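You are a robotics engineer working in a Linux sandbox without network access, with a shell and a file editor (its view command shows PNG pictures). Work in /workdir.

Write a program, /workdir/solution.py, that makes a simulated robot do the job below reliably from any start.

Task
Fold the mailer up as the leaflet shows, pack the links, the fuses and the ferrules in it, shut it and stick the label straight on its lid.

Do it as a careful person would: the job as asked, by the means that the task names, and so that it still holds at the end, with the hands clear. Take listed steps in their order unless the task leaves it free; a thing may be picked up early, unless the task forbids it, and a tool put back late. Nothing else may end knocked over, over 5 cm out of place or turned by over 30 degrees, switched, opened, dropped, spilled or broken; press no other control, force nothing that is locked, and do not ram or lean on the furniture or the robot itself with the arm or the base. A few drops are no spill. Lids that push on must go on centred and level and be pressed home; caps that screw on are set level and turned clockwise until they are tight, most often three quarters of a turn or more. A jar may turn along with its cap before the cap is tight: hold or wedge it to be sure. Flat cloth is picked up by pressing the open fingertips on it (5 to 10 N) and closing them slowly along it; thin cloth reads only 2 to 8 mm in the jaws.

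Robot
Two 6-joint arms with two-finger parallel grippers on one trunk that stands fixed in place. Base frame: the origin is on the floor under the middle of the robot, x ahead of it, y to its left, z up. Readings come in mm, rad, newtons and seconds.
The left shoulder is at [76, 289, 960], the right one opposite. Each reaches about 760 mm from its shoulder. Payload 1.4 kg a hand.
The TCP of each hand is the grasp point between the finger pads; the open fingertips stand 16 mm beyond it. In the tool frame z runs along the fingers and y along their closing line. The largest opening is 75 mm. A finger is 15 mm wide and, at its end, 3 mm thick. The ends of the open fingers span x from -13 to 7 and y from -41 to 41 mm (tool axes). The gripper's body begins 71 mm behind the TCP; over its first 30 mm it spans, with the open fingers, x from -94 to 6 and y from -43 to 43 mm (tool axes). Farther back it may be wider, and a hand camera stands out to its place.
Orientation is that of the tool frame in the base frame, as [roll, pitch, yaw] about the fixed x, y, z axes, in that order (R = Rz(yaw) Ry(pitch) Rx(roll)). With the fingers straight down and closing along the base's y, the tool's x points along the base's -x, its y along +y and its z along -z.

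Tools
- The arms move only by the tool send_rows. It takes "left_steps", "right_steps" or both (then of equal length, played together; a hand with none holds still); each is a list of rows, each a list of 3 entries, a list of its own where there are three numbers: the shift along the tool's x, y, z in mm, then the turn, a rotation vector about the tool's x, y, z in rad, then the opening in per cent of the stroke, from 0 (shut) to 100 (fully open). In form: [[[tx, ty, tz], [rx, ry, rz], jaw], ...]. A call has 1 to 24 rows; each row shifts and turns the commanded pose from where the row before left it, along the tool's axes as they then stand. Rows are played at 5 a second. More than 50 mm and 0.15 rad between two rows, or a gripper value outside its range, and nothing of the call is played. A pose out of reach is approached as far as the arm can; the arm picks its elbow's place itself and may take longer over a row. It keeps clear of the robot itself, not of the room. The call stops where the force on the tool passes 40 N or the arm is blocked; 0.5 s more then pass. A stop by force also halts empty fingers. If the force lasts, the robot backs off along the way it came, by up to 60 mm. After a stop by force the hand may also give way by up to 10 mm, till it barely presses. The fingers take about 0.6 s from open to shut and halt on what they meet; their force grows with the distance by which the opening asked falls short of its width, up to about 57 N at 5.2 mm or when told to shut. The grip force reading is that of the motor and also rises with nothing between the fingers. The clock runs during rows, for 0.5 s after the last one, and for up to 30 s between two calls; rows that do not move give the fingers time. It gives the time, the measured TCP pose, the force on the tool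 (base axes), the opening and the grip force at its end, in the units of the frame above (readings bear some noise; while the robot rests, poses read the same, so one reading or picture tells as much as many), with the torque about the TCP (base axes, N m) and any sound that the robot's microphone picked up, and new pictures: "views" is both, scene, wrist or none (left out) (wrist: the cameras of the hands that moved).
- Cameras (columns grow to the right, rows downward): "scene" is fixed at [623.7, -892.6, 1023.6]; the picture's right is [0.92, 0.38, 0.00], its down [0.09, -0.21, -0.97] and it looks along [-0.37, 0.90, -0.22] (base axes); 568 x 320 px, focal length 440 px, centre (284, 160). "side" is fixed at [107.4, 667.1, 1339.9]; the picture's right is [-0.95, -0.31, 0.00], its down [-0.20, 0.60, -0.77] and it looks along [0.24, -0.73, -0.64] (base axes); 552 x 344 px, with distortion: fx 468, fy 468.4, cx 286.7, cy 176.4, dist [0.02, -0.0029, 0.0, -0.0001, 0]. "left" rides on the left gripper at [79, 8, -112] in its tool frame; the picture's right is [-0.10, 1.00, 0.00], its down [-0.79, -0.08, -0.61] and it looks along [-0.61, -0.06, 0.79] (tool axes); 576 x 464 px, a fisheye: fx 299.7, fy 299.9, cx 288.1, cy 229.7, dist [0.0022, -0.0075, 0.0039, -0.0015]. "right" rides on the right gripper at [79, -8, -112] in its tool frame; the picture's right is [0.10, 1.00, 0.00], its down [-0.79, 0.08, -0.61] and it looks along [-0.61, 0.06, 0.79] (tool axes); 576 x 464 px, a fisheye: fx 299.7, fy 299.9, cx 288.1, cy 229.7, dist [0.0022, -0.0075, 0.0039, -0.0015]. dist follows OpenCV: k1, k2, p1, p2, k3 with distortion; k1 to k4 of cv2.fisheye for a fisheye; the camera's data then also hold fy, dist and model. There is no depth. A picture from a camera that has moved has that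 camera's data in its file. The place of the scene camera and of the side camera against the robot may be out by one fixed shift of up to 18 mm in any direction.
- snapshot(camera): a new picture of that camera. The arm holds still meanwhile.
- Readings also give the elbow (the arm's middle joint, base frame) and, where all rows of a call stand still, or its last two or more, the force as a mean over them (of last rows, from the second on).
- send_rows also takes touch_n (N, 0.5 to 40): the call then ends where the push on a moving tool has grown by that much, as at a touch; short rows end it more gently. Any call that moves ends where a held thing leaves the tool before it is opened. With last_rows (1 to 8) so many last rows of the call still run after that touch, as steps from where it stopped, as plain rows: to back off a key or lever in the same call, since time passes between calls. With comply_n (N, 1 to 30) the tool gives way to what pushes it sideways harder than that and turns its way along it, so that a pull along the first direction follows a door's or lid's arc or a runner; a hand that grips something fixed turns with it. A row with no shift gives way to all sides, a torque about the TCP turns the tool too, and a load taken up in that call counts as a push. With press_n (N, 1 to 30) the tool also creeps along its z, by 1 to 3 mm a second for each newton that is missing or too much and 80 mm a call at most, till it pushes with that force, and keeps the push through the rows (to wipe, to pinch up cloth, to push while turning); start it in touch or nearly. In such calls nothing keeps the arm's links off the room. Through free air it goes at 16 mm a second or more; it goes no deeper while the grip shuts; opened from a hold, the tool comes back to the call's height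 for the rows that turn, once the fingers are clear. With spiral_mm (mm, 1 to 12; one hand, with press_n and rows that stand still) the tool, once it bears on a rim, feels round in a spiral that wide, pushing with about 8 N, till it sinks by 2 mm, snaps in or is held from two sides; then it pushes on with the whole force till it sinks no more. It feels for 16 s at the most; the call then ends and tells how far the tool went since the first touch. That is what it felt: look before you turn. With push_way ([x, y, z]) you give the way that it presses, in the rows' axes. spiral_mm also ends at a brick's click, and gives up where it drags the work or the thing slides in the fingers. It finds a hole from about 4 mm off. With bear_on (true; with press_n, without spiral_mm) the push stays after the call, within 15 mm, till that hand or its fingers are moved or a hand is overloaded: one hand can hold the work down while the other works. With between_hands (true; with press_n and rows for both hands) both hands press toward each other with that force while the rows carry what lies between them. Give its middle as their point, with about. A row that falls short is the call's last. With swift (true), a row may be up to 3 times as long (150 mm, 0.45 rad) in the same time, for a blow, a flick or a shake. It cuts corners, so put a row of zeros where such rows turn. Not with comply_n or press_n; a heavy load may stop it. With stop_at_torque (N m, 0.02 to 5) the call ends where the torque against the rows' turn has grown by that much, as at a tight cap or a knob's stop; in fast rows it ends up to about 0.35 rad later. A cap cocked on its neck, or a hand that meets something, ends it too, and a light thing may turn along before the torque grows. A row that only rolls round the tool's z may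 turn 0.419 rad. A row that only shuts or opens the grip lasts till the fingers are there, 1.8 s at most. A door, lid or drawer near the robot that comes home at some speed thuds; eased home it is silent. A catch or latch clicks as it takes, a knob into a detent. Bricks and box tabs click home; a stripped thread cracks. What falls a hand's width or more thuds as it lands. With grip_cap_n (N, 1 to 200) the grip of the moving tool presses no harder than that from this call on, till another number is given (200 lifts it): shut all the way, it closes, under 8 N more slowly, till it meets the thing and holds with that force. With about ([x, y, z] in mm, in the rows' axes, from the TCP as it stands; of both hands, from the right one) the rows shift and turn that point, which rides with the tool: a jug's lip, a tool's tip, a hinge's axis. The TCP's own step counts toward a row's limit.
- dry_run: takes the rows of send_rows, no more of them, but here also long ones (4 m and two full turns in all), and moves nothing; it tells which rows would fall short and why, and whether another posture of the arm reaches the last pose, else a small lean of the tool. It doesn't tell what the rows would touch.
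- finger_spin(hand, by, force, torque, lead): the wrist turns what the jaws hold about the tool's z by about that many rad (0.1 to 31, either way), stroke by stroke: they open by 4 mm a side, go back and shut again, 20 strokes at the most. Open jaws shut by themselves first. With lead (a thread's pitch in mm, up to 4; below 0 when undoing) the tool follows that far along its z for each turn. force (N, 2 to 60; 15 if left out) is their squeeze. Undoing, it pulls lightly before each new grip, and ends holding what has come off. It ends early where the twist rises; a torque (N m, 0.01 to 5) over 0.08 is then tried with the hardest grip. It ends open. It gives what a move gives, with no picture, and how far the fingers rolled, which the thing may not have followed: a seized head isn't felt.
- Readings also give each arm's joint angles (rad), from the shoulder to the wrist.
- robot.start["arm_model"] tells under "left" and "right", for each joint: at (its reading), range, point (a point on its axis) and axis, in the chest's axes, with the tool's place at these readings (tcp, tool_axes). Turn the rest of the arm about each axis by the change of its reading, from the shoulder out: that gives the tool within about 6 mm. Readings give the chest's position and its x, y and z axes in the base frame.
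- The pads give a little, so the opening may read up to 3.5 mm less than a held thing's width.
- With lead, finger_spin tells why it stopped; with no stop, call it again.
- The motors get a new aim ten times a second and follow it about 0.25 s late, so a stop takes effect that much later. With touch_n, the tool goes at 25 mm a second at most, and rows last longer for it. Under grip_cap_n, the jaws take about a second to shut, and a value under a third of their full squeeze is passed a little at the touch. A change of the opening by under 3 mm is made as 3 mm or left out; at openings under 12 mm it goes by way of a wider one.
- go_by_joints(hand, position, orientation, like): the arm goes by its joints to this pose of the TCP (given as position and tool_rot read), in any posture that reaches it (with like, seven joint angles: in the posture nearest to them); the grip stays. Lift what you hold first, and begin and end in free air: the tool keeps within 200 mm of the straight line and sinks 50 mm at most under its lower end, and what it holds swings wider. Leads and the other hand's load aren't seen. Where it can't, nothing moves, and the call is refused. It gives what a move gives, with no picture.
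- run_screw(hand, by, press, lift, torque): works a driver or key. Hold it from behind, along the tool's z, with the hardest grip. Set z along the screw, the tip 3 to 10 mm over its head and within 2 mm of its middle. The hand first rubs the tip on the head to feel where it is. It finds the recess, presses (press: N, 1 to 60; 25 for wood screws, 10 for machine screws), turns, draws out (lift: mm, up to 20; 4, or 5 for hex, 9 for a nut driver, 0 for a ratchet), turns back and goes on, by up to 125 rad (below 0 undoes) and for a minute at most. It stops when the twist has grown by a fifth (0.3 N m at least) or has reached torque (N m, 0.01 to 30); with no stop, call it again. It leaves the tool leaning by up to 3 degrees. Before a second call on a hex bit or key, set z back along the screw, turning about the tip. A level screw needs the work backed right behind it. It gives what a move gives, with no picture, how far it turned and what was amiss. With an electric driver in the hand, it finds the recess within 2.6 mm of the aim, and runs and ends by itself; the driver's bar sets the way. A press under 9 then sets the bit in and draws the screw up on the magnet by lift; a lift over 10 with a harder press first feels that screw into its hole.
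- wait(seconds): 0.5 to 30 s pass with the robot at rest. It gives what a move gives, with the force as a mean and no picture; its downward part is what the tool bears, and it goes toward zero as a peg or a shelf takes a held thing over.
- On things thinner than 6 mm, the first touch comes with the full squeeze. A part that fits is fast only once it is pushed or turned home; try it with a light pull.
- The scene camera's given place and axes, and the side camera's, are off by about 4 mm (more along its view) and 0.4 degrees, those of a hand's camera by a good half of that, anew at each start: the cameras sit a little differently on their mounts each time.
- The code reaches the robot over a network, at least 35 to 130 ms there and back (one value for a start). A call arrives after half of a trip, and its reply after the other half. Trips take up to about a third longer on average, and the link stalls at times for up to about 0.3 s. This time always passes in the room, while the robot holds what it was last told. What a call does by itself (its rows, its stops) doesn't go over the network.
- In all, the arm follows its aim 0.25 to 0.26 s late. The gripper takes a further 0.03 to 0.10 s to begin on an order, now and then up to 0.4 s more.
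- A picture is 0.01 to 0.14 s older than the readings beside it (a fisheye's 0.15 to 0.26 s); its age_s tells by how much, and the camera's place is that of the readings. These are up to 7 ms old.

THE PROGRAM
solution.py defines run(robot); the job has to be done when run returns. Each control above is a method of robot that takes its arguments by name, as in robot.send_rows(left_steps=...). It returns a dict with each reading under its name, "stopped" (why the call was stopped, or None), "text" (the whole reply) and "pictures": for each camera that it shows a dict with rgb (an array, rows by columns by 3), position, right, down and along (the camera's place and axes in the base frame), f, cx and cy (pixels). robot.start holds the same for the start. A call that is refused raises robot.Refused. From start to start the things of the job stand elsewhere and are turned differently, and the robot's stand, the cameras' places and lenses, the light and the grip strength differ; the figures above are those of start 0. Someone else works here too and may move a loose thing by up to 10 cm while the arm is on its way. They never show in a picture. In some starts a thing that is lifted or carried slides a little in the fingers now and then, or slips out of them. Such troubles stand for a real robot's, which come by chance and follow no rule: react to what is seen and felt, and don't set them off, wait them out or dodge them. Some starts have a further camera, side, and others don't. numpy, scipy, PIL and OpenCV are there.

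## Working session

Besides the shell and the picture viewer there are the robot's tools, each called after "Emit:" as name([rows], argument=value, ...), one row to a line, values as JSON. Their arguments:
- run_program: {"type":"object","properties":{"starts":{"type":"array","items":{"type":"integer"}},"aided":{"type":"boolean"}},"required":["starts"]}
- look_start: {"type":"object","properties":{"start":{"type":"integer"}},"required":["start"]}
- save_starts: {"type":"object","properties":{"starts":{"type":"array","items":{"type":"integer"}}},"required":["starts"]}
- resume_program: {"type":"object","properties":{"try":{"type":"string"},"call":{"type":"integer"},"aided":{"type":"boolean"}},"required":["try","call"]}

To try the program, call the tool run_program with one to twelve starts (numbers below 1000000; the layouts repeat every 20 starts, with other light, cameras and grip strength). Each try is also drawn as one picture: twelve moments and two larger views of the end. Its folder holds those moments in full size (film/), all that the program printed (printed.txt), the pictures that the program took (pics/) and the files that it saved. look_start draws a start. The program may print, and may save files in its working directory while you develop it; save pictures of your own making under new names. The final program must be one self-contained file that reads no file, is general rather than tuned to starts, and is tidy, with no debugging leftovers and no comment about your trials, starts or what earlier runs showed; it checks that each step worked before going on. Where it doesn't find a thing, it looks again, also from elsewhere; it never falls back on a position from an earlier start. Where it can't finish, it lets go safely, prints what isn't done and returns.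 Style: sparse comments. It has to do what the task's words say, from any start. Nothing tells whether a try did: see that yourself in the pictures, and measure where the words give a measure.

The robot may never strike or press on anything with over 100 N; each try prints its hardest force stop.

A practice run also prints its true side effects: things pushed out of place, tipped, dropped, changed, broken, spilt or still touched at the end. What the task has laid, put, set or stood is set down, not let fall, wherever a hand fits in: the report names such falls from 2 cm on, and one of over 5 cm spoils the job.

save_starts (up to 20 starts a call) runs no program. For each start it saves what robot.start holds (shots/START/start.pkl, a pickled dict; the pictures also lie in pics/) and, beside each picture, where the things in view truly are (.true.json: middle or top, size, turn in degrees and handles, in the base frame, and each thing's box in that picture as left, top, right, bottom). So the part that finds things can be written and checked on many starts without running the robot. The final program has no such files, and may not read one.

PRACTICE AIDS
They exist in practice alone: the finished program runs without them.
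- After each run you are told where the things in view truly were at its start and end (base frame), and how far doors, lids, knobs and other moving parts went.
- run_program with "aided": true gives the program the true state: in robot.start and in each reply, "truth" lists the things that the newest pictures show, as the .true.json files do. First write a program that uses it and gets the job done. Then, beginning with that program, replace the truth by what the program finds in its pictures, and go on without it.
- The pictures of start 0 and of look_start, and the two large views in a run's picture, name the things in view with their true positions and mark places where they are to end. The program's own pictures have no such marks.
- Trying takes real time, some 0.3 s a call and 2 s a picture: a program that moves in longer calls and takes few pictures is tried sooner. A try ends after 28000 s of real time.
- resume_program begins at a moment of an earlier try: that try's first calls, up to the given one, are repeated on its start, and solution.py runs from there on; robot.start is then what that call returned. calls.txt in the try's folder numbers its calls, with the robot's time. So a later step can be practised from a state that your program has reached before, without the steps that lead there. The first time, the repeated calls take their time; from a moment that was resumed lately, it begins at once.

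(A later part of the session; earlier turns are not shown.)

```bash
cd /workdir && ls
```

```text
build.py
calib1.pkl
calib1.py
calib2.py
calib3.py
coll.py
coll2.py
d.py
e1.py
e2.py
f.sh
fing.py
fitcap.py
flatfit.py
geo.py
layouts.py
lg.sh
log.txt
mont.py
pics
rep.py
runs
scan.py
shots
solution.py
src
st
start0
steps.py
steps_keep.py
steps_old.py
steps_v2.py
steps_v3.py
t.py
v
w
x_calib.py
x_card.py
x_rig.py
```

```bash
cd /workdir && cat steps.py
```

```text
def hold(g,h,u,v,back=0,out=40,cam=90,jaw=0,press=20,top=110,also={}):
    w=lambda z,**k: g.way(h,(u,v,z),back,out,cam,jaw,**k)
    g.go({h:[w(top),w(12),w(1,step=4),w(2,force=(0,0,-press))],**also},'held')
def release(g,h,up=110):
    A=g.aim[h]; g.go({h:[A._replace(force=A.force*0,step=5),A._replace(T=pose((0,0,up))@A.T,force=A.force*0,step=20)]})
def flap(g,h,hinge,way,**base):
    e=np.array([*way,0.]); o=np.array([*hinge,0.])
    def at(a,r,n=0,push=0,load=0,s=0,**k):
        rad=e*cosd(a)+UP*sind(a); tan=UP*cosd(a)-e*sind(a)
        return g.way(h,o+rad*r+tan*n+s*np.array([abs(e[1]),abs(e[0]),0]),force=tan*push-rad*load,**{**base,**k})
    return at
def turned(g,W,point,axis,a,**k):
    return W._replace(T=g.M@screw(np.array(point,float),np.array(axis,float),D(a))@inv(g.M)@W.T,**k)
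def side_hold(g,h,press=28,top=60,**k): hold(g,h,-8,145,0,40,90,60,press,top,**k)
def drag(g,x,y,yaw,u=20,v=180,out=15,press=7):
    goal=flat(x,y,721.4,D(yaw)); w=lambda h,z,**k: g.way(h,(u,v,z),0,out,180,**k)
    g.go({h:[w(h,90)] for h in HANDS}); g.go({h:[w(h,12),w(h,1,step=4),w(h,1.4,force=(0,0,-press))] for h in HANDS},'down')
    for i in range(3):
        d=gap(g.M,goal)
        if np.linalg.norm(d[:2])<6 and abs(d[5])<D(2): break
        P={}
        for h in HANDS:
            W=g.aim[h]; T=goal@inv(g.M)@W.T; m=T[:3,3]-W.T[:3,3]; F=W.force+m/max(np.linalg.norm(m),8)*press*.5
            P[h]=(W,T,F,np.linalg.norm(m))
        n=max(p[3] for p in P.values())/9
        g.go({h:[W._replace(force=F),W._replace(T=T,force=F,step=m/n),W._replace(T=T)] for h,(W,T,F,m) in P.items()},'drag',views='wrist')
        g.look()
    g.go({h:[g.aim[h]._replace(force=np.zeros(3)),w(h,60)] for h in HANDS})
def edge_lift(g,h,hinge,way,length,a0,angles,lean,F,P=6,deep=15,more=lambda a:{},**k):
    "the finger's face takes the raised edge and carries it round; lean(a) in degrees, away from the hinge"
    o=OTHER[h]; at=flap(g,h,hinge,way,**k); key='out' if way[1] else 'back'; d=min(length*sind(a0),deep); half=2+.156*d
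    def on(a,push=F,load=None,away=0,**kk):
        l=lean(a); w=a+l; psi=w-9
        r,n=(length-d*sind(w)+half*cosd(w),-1.4-d*cosd(w)-half*sind(w)) if psi<90 else (length-d,-4)
        return at(a,r+away,n,push,P*np.clip(1-psi/60,0,1) if load is None else load,**{key:l},**more(a),**kk)
    W=on(a0,0,0,10); low=d<deep
    g.go({h:[W._replace(T=pose((0,0,30+d))@W.T),W._replace(T=pose((0,0,5))@W.T,step=10),W._replace(step=2.5)]})
    g.go({h:[on(a0,-2*low,0,10),on(a0,-2*low,2,1,step=2.5),on(a0,-2*low)]+[on(a,step=7) for a in [a0+1]+angles]},'up',views='wrist')
    return on
def side_way(g,h,o,t,i,r=42,lean=30,back=25,jaw=0,push=0,u=0,n=1.4,**k):
    "the inner fingertip on the inner wall, r from its crease, at these three crease angles"
    e=lambda a:np.array([0,cosd(a),sind(a)]); a=o+t+i
    p=np.array([u,83.1,0])+71.1*e(o)+6.9*e(o+t)+r*e(a)-n*e(a+90)
    return g.way(h,p,back,lean,180,jaw,-1,force=e(a+90)*push,**k)
def base_hold(g,h,press=24,top=60): hold(g,h,5,62,9,43,90,38,press,top)
def side_on(g,h,o,t,i,d,lean,back,push=1,**k):
    "the finger's face behind the inner wall's far edge, its tip d past the edge"
    e=lambda a:np.array([0,cosd(a),sind(a)]); a=o+t+i; f=99-lean
    E=np.array([0,83.1,0])+71.1*e(o)+6.9*e(o+t)+69*e(a)-1.4*e(a+90); m=max(a,f)
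    return g.way(h,E-d*e(m)-2*e(m+90),back,lean,180,force=e(m+90)*push,**k)
def side_up(g,h):
    g.go({h:[g.way(h,(0,239,90),0,2)]})
    pin(g,h,(0,159),(0,1),71,to=68,P=11,follow=.35,back=0,out=2)
def side_up2(g,h,i0=15):
    d=min(69*sind(i0),20); W=side_on(g,h,0,0,i0,d,25,0,0); sh=lambda v,z,st: W._replace(T=pose(g.M[:3,:3]@(0,SIDE[h]*v,z))@W.T,step=st)
    g.go({h:[sh(25,30,20),sh(12,5,10),sh(10,1,3),sh(1,1,3)]})
    g.go({h:[side_on(g,h,*k,step=8) for k in ((2,8,i0+10,d,30,5),(12,10,i0+15,22,32,15),(30,10,i0+12,25,35,25),(55,8,i0+8,27,35,30),(80,8,i0+8,27,32,30),(92,10,i0+10,27,30,30))]},'stood',views='wrist')
def side_w(g,h,a,r,lean,jaw,push=2.5,**k): return side_way(g,h,90,40,a-130,r,lean,30,jaw,push,step=7,**k)
def side_v(g,h,z,jaw,back=30,**k): return g.way(h,(0,79.7,z),back,0,180,jaw,**{'step':6,**k})
def side_down(g,h):
    g.go({h:[side_w(g,h,205,45,10,62),side_w(g,h,232,45,6,46)]},'down',views='wrist')
    g.go({h:[side_v(g,h,28,30),side_v(g,h,26,16)]},'near',views='wrist')
    g.go({h:[side_v(g,h,26,0)]*5},'squeezed',views='wrist',grip_cap_n=30)
def side_off(g,h): g.go({h:[side_v(g,h,26,30),side_v(g,h,26,45),side_v(g,h,110,45,step=15)]},'off',views='wrist')
def need(g,name,lo,hi=999):
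    a=g.angle(name)
    if not lo<=a<=hi: log('FAILED',name,a); raise SystemExit('failed')
def ear_way(g,h,w,a,e,r,s,lean,az,cam,f=0,n=5,step=9,lift=0):
    "the tip behind an ear; the hand leans toward az (0 outward, 90 to the front)"
    e_=np.array([w*cosd(a),0,sind(a)]); m=np.array([-w*sind(a),0,cosd(a)]); V=np.array([0,1.,0])
    rad=V*cosd(e)+m*sind(e); tan=m*cosd(e)-V*sind(e); t=tand(lean)
    return g.way(h,np.array([51.5*w,79.9,lift])+e_*s+rad*r-tan*n,math.degrees(math.atan(t*sind(az))),math.degrees(math.atan(t*cosd(az))),cam,force=tan*f,step=step)
def shifted(g,h,W,u,v,z,step=20): return W._replace(T=pose(g.M[:3,:3]@(u,SIDE[h]*v,z))@W.T,step=step,force=W.force*0)
EARS={1:((0,28,50,75,100,125,155),(52,52,52,51,46,40,38),(2,22,35,47,58,76,88),(180,185,188,188,182,180,180)),-1:((0,30,60,90,125,155),(45,45,45,42,34,26),(26,12,3,0,-5,-18),(90,90,90,90,90,82))}
def ear_at(g,h,w,a,e,r=31,f=0,**k):
    K=EARS[w]; return ear_way(g,h,w,a+np.interp(e,(0,40,90,150),(4,4,0,-4)),e,r,np.interp(e,(0,40,90,155),(12,14,18,13)),*[np.interp(e,K[0],x) for x in K[1:]],f,**k)
def ear2(g,h,w,secs=8,top=150):
    wall='front wall' if w<0 else 'back wall'; name=f'{h} {wall[:-5]} ear'; a=g.angle(wall); e0=g.angle(name); at=lambda *p,**k: ear_at(g,h,w,a,*p,**k)
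    W=at(e0,38,n=20)
    g.go({h:[shifted(g,h,W,0,50,65,25),shifted(g,h,W,0,32,12),W._replace(step=8)]})
    g.go({h:[at(e,r,2.3) for e,r in ((0,38),(20,36),(40,33),(60,31),(80,31),(100,30),(120,30),(138,30),(top,30)) if e>e0-5]},'ear2',views='wrist')
    g.wait(secs)
    g.go({h:[at(e) for e in (130,100,75)]+[shifted(g,h,at(75),0,30,10),shifted(g,h,at(75),0,60,70)]},'off',views='wrist')
def side_palm(g,h,forces=(12,22,32)):
    w=lambda z,jaw,F=0,**k: g.way(h,(20,79.7,z),38,0,180,jaw,force=(.2*F,0,-F),**{'step':5,**k})
    g.go({h:[side_v(g,h,26,15),w(22,15),w(11,13)]},'low',views='wrist'); g.at={h:(6,0,-87)}
    g.go({h:[w(11,0)]*5},'light',views='wrist',grip_cap_n=8)
    for F in forces: g.go({h:[w(9,0,F)]*3},f'palm{F}',views='wrist'); log(g.local(h),g.r[h+'_gripper_width'])
    g.go({h:[w(9,0,F)]*5},'both',views='wrist',grip_cap_n=40)
    g.go({h:[w(11,0),w(11,20),w(26,20)]},'eased',views='wrist'); g.at={}
def nudge(g,h,w,top=95):
    wall='front wall' if w<0 else 'back wall'; a0=g.angle(wall)
    def at(a,f=0,gap=0,grow=0):
        s,v=(112,112) if w>0 else (48,55); t=np.array([-w*sind(a),0,cosd(a)])
        W=g.way(h,(w*(51.5+s*cosd(a)),v,s*sind(a)),*((0,58,180) if w>0 else (20,30,90)),force=t*f,step=10)
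        return touch(g,W,h+' lid wing' if w>0 else wall,{wall:a},gap,grow)
    W=at(a0,0,10,8); A=lambda W: [shifted(g,h,W,0,50,20)] if w>0 else [shifted(g,h,W,0,20,60)]
    g.go({h:A(W)+[W,at(a0),at(85,.5+(w<0)*.5),at(top,.7+(w<0)*.9)]},'nudged',views='wrist')
    W=at(76,0,10,8); g.go({h:[at(85),W]+A(W)},'off',views='wrist')
def side_palm(g,h,forces=(10,20)):
    w=lambda z,jaw,F=0,**k: g.way(h,(20,79.7,z),38,0,180,jaw,force=(.2*F,0,-F),**{'step':5,**k})
    g.go({h:[side_v(g,h,30,15),w(28,15),w(23,13)]},'low',views='wrist'); g.at={h:(6,0,-80)}
    g.go({h:[w(23,0)]*5},'light',views='wrist',grip_cap_n=8)
    for F in forces: g.go({h:[w(16,0,F)]*3},f'palm{F}',views='wrist'); log(g.local(h),g.r[h+'_gripper_width'])
    g.go({h:[w(16,0,F)]*5},'both',views='wrist',grip_cap_n=40)
    g.go({h:[w(19,0),w(19,20),w(28,20)]},'eased',views='wrist'); g.at={}
def side_all(g,h):
    side_up(g,h); g.look(); i0=g.angle(h+' inner wall')+g.angle(h+' wall top'); assert i0>8; side_up2(g,h,i0); g.look(); need(g,h+' outer wall',60)
    g.go({h:[side_w(g,h,150,42,26,75),side_w(g,h,181,45,16,75)]},'over',views='wrist'); side_down(g,h); side_palm(g,h); side_off(g,h)
def lid_at(g,h):
    at=flap(g,h,(51.5,0),(1,0),step=15)
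    return lambda a,r,out,f=0,v=48,**k: at(a,r,-4,f,s=v,out=out,back=np.interp(a,(35,80,115,140),(30,0,0,-16)),**k)
def pin(g,h,hinge,way,length,to=60,P=9,follow=.5,fast=7,**k):
    o=OTHER[h]; H=g.aim[o]; at=flap(g,h,hinge,way,**k); key='out' if way[1] else 'back'; r=length+2
    g.go({h:[at(0,r+12,30),at(0,r+12,5,step=10),at(0,r+12,-1.4,step=2.5),at(0,r+12,-1.4,-5.5)]})
    g.go({h:[at(0,r+1,-1.4,-5,3,step=2.5)]+[at(0,r,-1.4,-5,P*f) for f in (.6,.8,1)],o:[H]*4+[H._replace(force=H.force+g.M[:3,:2]@(np.array(way)*(1,SIDE[h]))*3)]},'pinned')
    arc=lambda a,p,**kk: at(a,r,-1.4,1.5,p,**{key:k.get(key,0)+follow*max(a-8,0)},**kk)
    g.go({h:[at(0,r,-1.4,0,P),arc(10,P,step=fast*.7)]+[arc(a,p,step=fast) for a,p in zip(np.linspace(10,to,4)[1:],(P,P*.8,P*.6))]},'creased',views='wrist')
    g.go({h:[arc(to,0),at(to,length+25,10,step=10,**{key:k.get(key,0)+follow*(to-8)})],o:[H]},'let',views='wrist')
def handle(g,h=L):
    o=OTHER[h]; k=dict(back=4,out=2)
    g.go({h:[g.way(h,(84,141,90),**k)],o:[g.way(o,(88,30,110),10,40,150)]})
    hold(g,o,88,30,10,40,150)
    pin(g,h,(84,79.9),(0,1),47,to=50,**k); need(g,h+' back ear',15)
def pinch(g,h=L):
    o=OTHER[h]; release(g,o,60); hold(g,o,-73,60,-5,36,102,0,press=18,top=60)
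    at=flap(g,h,(92,79.9),(0,1),out=45,back=-24,step=8,jaw=40,pad=1)
    g.go({h:[at(0,62,45),at(0,60,4),at(0,44,3,step=5)]},'under')
    g.go({h:[at(a,r,-1.4,1.5) for a,r in ((14,41),(30,37),(45,32),(45,26))]+[at(45,26,-1.4,jaw=3)]+[at(45,26,0,jaw=0)]*3},'pinch',views='wrist',grip_cap_n=35)
def tilt(g,h=L,top=57):
    o=OTHER[h]; W=g.aim[h]._replace(T=g.tip(h))
    lift=lambda a,f=0: turned(g,W,(-51.5,0,0),(0,-1,0),a,step=12,force=g.M[:3,:3]@np.array([-sind(a),0,cosd(a)])*f)
    g.go({h:[lift(a,1.5) for a in (15,30,45,top)]},'tilt',views='wrist'); g.wait(6)
    g.go({h:[lift(42,.5),lift(28)]}); A=g.aim[o]; g.go({o:[A._replace(force=A.force*0),shifted(g,o,A,-10,25,50)]})
    g.go({h:[lift(14),lift(0)],o:[g.way(o,(-60,140,80),0,45,95),g.way(o,(-3,158,60),0,45,90,70)]},'down',views='wrist'); need(g,'front wall',15)
    hold(g,o,-3,158,0,45,90,70,30,top=60)
def back_wall(g,h=L):
    W=g.aim[h]
    lift=lambda a,W=W,f=.5: turned(g,W,(51.5,0,0),(0,-1,0),a,step=12,force=g.M[:3,:3]@np.array([-sind(a),0,cosd(a)])*f)
    g.go({h:[lift(a) for a in (15,30,45,65)]},'65',views='wrist'); g.wait(5)
    g.go({h:[lift(42),lift(27,f=0),lift(27,f=0)._replace(jaw=30),lift(27,W._replace(T=W.T@pose((0,0,-45)),jaw=30),0)]},'rest',views='wrist'); need(g,'back wall',15)
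def back_over(g,h=L,F=14):
    arc=lid_at(g,h); a0=g.angle('back wall')
    g.go({h:[g.way(h,(130,175,150),20,55,180),arc(a0+12,190,58,v=115),arc(a0-14,188,62,v=108),arc(a0-14,188,64)]},'behind')
    g.go({h:[arc(a,r,out,f) for a,r,out,f in ((a0,187,64,.5),(45,183,64,1),(65,174,64,1),(80,155,60,1),(100,130,50,1.5),(120,108,45,1.8))]},'120',views='wrist')
    g.look(); g.go({h:[arc(a,r,45,f,step=8) for a,r,f in ((130,80,2.5),(140,57,3.6))]},'140',views='wrist'); g.look(); need(g,'back wall',125)
    g.go({h:[arc(a,57,45,step=8)._replace(force=g.M[:3,:3]@(-.2*f,0,-f)) for a,f in ((146,F*.6),(154,F))]},'over',views='wrist')
    g.wait(8); g.snap(h)
    g.go({h:[arc(a,r,out) for a,r,out in ((136,62,45),(118,100,50),(98,135,60),(74,140,60))]+[arc(66,140,60,v=160)]},'off',views='both')
def front_over(g,h=L,F=14):
    o=OTHER[h]; a0=g.angle('front wall')
    if g.aim[o].force[2]>-5: hold(g,o,-8,148,0,42,90,66,30,top=60)
    g.go({h:[g.way(h,(-30,200,130),0,20,130),g.way(h,(-110,150,110),2,0,90),g.way(h,(-118,-30,75),2,0,90)]})
    edge_lift(g,h,(-51.5,-35),(-1,0),71,a0,[a for a in (20,35,50,70,90) if a>a0+8],lambda a:np.interp(a,(20,55),(2,14)),2.5,P=4,cam=90,more=lambda a:dict(out=np.interp(a,(15,50),(0,22))))
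    at=flap(g,h,(-51.5,-25),(-1,0),cam=90,step=10,back=8,out=25)
    g.look(); g.go({h:[at(a,57,-4,f) for a,f in ((100,2.7),(118,2.8),(140,3.4))]},'140',views='wrist'); g.look(); need(g,'front wall',125)
    g.go({h:[at(a,57,-4)._replace(force=g.M[:3,:3]@(.2*f,0,-f)) for a,f in ((146,F*.6),(154,F))]},'over',views='wrist')
    g.wait(8); g.snap(h)
    g.go({h:[at(a,57,-4) for a in (140,120,100,80,70)]+[shifted(g,h,at(68,57,-4),0,0,70)]},'off',views='wrist')
def walls(g):
    handle(g); g.look(); pinch(g); tilt(g); back_wall(g); g.look(); back_over(g); g.look()
    if g.M[0,3]<360: release(g,R,60); drag(g,370,g.M[1,3],0); g.look()
    front_over(g); g.look()
```

```bash
cd /workdir && cat x_rig.py x_card.py build.py lg.sh f.sh
```

```text
import pickle, time
from collections import namedtuple
np.set_printoptions(precision=1,suppress=True,linewidth=170)
CAL={(5, 'left'): [-0.0316, 0.0394, -0.0487, 0.0764, -0.0246, 0.0254], (5, 'right'): [-0.0056, -0.0014, 0.015, -0.0087, 0.0009, 0.0071], (16, 'left'): [0.0022, 0.0198, -0.0296, 0.0491, 0.0488, -0.0018], (16, 'right'): [-0.0058, -0.0256, 0.0434, -0.0517, -0.0282, -0.0335],(0,'left'):[0]*6,(0,'right'):[0]*6}
FRICTION=np.array([3,12,7,5,7,5.5])*1e-3
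KP=np.array([80,80,80,10,10,10.])
LOG=open('log.txt','w')
def log(*a): print(*a,file=LOG,flush=True)
def rd(r,h): return pose(r[h+'_position'],Rotation.from_euler('xyz',r[h+'_tool_rot']).as_matrix())
D=math.radians
sind=lambda a:math.sin(D(a))
cosd=lambda a:math.cos(D(a))
tand=lambda a:math.tan(D(a))
L,R=HANDS
OTHER={L:R,R:L}
END=pose((0,0,TIP))
Way=namedtuple('Way','T jaw force step')
class Rig:
    def __init__(s,robot,start,state=None):
        s.robot=robot; s.off={h:np.array(CAL[start,h]) for h in HANDS}; s.r=robot.start
        s.cmd={h:rd(s.r,h) for h in HANDS}; s.ff={h:np.zeros(6) for h in HANDS}
        s.aim={h:Way(s.tip(h),75.,np.zeros(3),20) for h in HANDS}; s.n=0; s.states={}; s.things={}; s.err=np.eye(4); s.M=None
        if state: s.__dict__.update(pickle.loads(state)); s.aim={h:Way(*s.aim[h]) for h in HANDS}
        s.note()
        if s.M is None: s.look()
    def note(s):
        for t in s.r.get('truth',[]): s.things[t['name']]=t
        s.states[s.n]=s.state()
        if not hasattr(type(s.robot),'shot'): pickle.dump(s.states,open('states.pkl','wb'))
    def state(s): return pickle.dumps({**{k:getattr(s,k) for k in ('cmd','ff','n','things','M')},'aim':{h:tuple(s.aim[h]) for h in HANDS}})
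    def look(s): m=s.things['mailer']; s.M=flat(*m['centre'][:2],721.4,D(m['yaw']+90))@s.err
    def angle(s,n):
        for cam in ('scene','side','left','right',0):
            if any(t['name']=='mailer '+n for t in s.r.get('truth',[])): break
            if not cam: log('STALE',n); break
            s.r={**s.r,**s.robot.snapshot(camera=cam)}; s.n+=1; s.note()
        return s.things['mailer '+n]['now']
    def q(s,h): return inverse(h,rd(s.r,h))[0]
    def tip(s,h): return forward(h,s.q(h)+s.off[h])@END
    def way(s,h,p,back=0,out=0,cam=180,jaw=0,pad=0,force=(0,0,0),step=25):
        """Tips at p (u, outward, up); the hand leans back (to -u) and outward. pad=1/-1: p is the pad nearer to / farther from the outside-front."""
        m=np.array([1,SIDE[h],1]); Rm=axes(-m*(-tand(back),tand(out),1),m*(cosd(cam),sind(cam),0))
        y=Rm[:,1]*np.sign(Rm[:,1]@(m*(-1,1,0)))
        return Way(s.M@pose(m*p-pad*jaw/2*y,Rm),jaw,s.M[:3,:3]@(m*force),step)
    def expand(s,h,ways):
        out=[]; A=s.aim[h]
        for B in ways:
            d=gap(A.T,B.T); n=int(max(np.linalg.norm(d[:3])/(B.step or 10),np.linalg.norm(d[3:])/.105,abs(B.jaw-A.jaw)/20,np.linalg.norm(B.force-A.force)/3))+1
            out+=[Way(blend(A.T,B.T,t),A.jaw+(B.jaw-A.jaw)*t,A.force+(B.force-A.force)*t,B.step) for t in np.arange(1,n+1)/n]; A=B
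        return out
    def go(s,paths,tag='',**kw):
        paths={h:s.expand(h,P) for h,P in paths.items()}; n=max(len(p) for p in paths.values()); txt=''; i=0
        paths={h:P+[P[-1]]*(n-len(P)) for h,P in paths.items()}
        while i<n:
            rows={}
            for h,P in paths.items():
                rows[h]=[]; last=inverse(h,s.aim[h].T@inv(END))[0]
                for w in P[i:i+24]:
                    q,m=inverse(h,w.T@inv(END))
                    if m<0: log('LIMIT',h,tag,q.round(2).tolist(),round(m,2))
                    s.ff[h]=np.clip(s.ff[h]+4*(q-last),-FRICTION,FRICTION); last=q
                    _,PP,AA=chain(h,q); dq=np.cross(AA,apply(w.T,getattr(s,'at',{}).get(h,(0,0,0)))-PP)@w.force/1000/KP
                    E=inv(s.cmd[h])@forward(h,q-s.off[h]+s.ff[h]+dq); x=np.r_[E[:3,3],rotvec(E[:3,:3])]
                    x/=max(1,np.linalg.norm(x[:3])/49,np.linalg.norm(x[3:])/.148)
                    rows[h].append([list(x[:3]),list(x[3:]),w.jaw/.75]); s.cmd[h]=s.cmd[h]@twist(x)
            s.r=s.robot.send_rows(**{h+'_steps':rows[h] for h in paths},**{k:v for k,v in kw.items() if k!='views' or i+24>=n}); s.n+=1
            txt+=' '.join(l for l in s.r['text'].split('\n') if not l.startswith(('left_','right_','left joints','right joints','clock','chest','stopped')))
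            why=s.r['stopped'] or ''; i+=int(why.split('row ')[1].split()[0]) if 'held thing' in why else 24
            for h,P in paths.items():
                s.aim[h]=P[min(i,n)-1]
                if why: s.cmd[h]=rd(s.r,h)
            if 'held thing' in why: txt+=' LEFT'; s.r['stopped']=None
            elif why or 'out of reach' in s.r['text']:
                s.note(); s.report(paths,tag,txt); raise SystemExit('short')
            s.note()
        s.report(paths,tag,txt)
        if tag and hasattr(type(s.robot),'shot'): s.robot.shot(tag)
    def report(s,hands,tag,extra=''):
        if getattr(s,'quiet',0) and not extra.strip(): return
        Mi=inv(s.M); txt=f'{s.n} {tag}'; m=s.things['mailer']
        for h in hands: txt+=f" {h[0]} e{np.int_((Mi[:3,:3]@gap(s.aim[h].T,s.tip(h))[:3]).round())} F{np.int_(np.round(s.r[h+'_force']))}"
        log(txt,s.r['stopped'] or '',np.int_(apply(Mi,m['centre'])[:2].round()),round(m['yaw']+90),m['tilt'] or '',' '.join(t['name'][7:].replace('left ','L').replace('right ','R').replace(' wall','').replace(' ','_')+f"={t['now']:.0f}" for t in sorted(s.r.get('truth',[]),key=lambda t:t['name']) if 'now' in t and abs(t['now'])>2),extra)
    def wait(s,t): s.r={**s.r,**s.robot.wait(seconds=t)}; s.n+=1; s.note()
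    def snap(s,cam):
        s.r={**s.r,**s.robot.snapshot(camera=cam)}; s.n+=1; s.note(); s.report([],'snap '+cam)
    def local(s,h): return apply(inv(s.M),s.tip(h)[:3,3])*(1,SIDE[h],1)
def mir(P): return [(u,-v) for u,v in P]
def rect(u0,u1,v0,v1): return [(u0,v0),(u1,v0),(u1,v1),(u0,v1)]
EAR=[(54.5,79.9),(57,127),(104,127),(119,103),(120.5,79.9)]
WING=[(125.5,72),(127,85),(131,95),(142,111),(155,124),(167,134),(194,134),(216,72)]
TUCK=[(222.4,68),(268,66.5),(281,61),(287,47)]
PAN={'base':(None,None,None,0,rect(-51.5,51.5,-83.1,83.1)),
 'front wall':('base',(-51.5,0),(0,1),160,rect(-122.4,-51.5,-79.9,79.9)),
 'back wall':('base',(51.5,0),(0,-1),160,rect(51.5,122.4,-79.9,79.9)),
 'lid':('back wall',(122.4,0),(0,-1),144,rect(122.4,222.4,-72,72)),
 'tuck flap':('lid',(222.4,0),(0,-1),136,TUCK+mir(TUCK)[::-1])}
for n,s in (('left',1),('right',-1)):
    m=lambda P,a=1:[(a*u,s*v) for u,v in P]
    PAN.update({n+' front ear':('front wall',(0,s*79.9),(s,0),66,m(EAR,-1)),n+' back ear':('back wall',(0,s*79.9),(s,0),66,m(EAR)),
     n+' lid wing':('lid',(0,s*72),(s,0),90,m(WING)),n+' outer wall':('base',(0,s*83.1),(s,0),105,m(rect(-52.8,52.8,83.1,154.2))),
     n+' wall top':(n+' outer wall',(0,s*154.2),(s,0),97,m(rect(-48.5,48.5,154.2,161.1))),
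     n+' inner wall':(n+' wall top',(0,s*161.1),(s,0),97,m([(-48.3,161.1),(48.3,161.1),(45.5,230),(-45.5,230)]))})

def hinge_frame(name,ang):
    par,at,ax,_,_=PAN[name]
    return np.eye(4) if par is None else hinge_frame(par,ang)@screw(np.array([*at,0.]),np.array([*ax,0.]),D(ang.get(name,0)))
_d=np.arange(0,88,2.); _t=np.interp(_d,(0,16,30,50,68,87),(2,4.5,7,15,23,23.5)); _x=np.interp(_d,(0,16,30,50,68,76),(-3.5,-13,-22,-38,-62,-94))
SKIN=np.array([(x,y*t,-d,y) for d,t,x0 in zip(_d,_t,_x) for x in np.linspace(x0,6,5) for y in (1,-1)])
def touch(g,W,name,ang,gap=0,grow=0,side=-1):
    "W shifted along the panel's normal till the fingers are gap from its outer (side=-1) or inner face"
    F=g.M@hinge_frame(name,ang); P=apply(inv(F)@W.T,SKIN[:,:3]+SKIN[:,3:]*(0,W.jaw/2,0)); O=np.float32(PAN[name][4])
    on=np.array([cv2.pointPolygonTest(O,(p[0],p[1]),True) for p in P])>-grow
    return W._replace(T=pose(F[:3,2]*side*(1.4+gap-(P[on,2]*side).min()))@W.T) if on.any() else W
import sys, pickle, numpy as np
# build.py start "code" [run call]
src=open('src/a_math.py').read()+open('x_rig.py').read()+open('x_card.py').read()+open('steps.py').read()
st=None
if len(sys.argv)>3:
    st=pickle.load(open(f'runs/{sys.argv[3]}/states.pkl','rb'))[int(sys.argv[4])]; d=pickle.loads(st)
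    if 'jaw' in d:
        E=np.eye(4);E[2,3]=16; d['aim']={h:(d['aim'][h]@E,d['jaw'][h],d['force'][h],0) for h in d['aim']}; del d['jaw'],d['force']; st=pickle.dumps(d)
open('solution.py','w').write(src+f'\nSTATE={st!r}\ndef run(robot):\n    g=Rig(robot,{sys.argv[1]},STATE)\n    '+sys.argv[2].replace('\n','\n    ')+'\n')
cat $(ls -d runs/* | tail -1)/log.txt | tr -s ' ' | sed 's/\[ /[/g' | cut -c1-${1:-220}
sed -n '/----/,$p' | sed -E 's/(R|L)(inner|outer)\/(R|L)f0[+-] ?//g; s/\[ *\]//g; s/ +/ /g; s/(tuck_flap|lid|Llid_wing)\/Lf0[+-] ?//g' | cut -c1-${1:-170}
```

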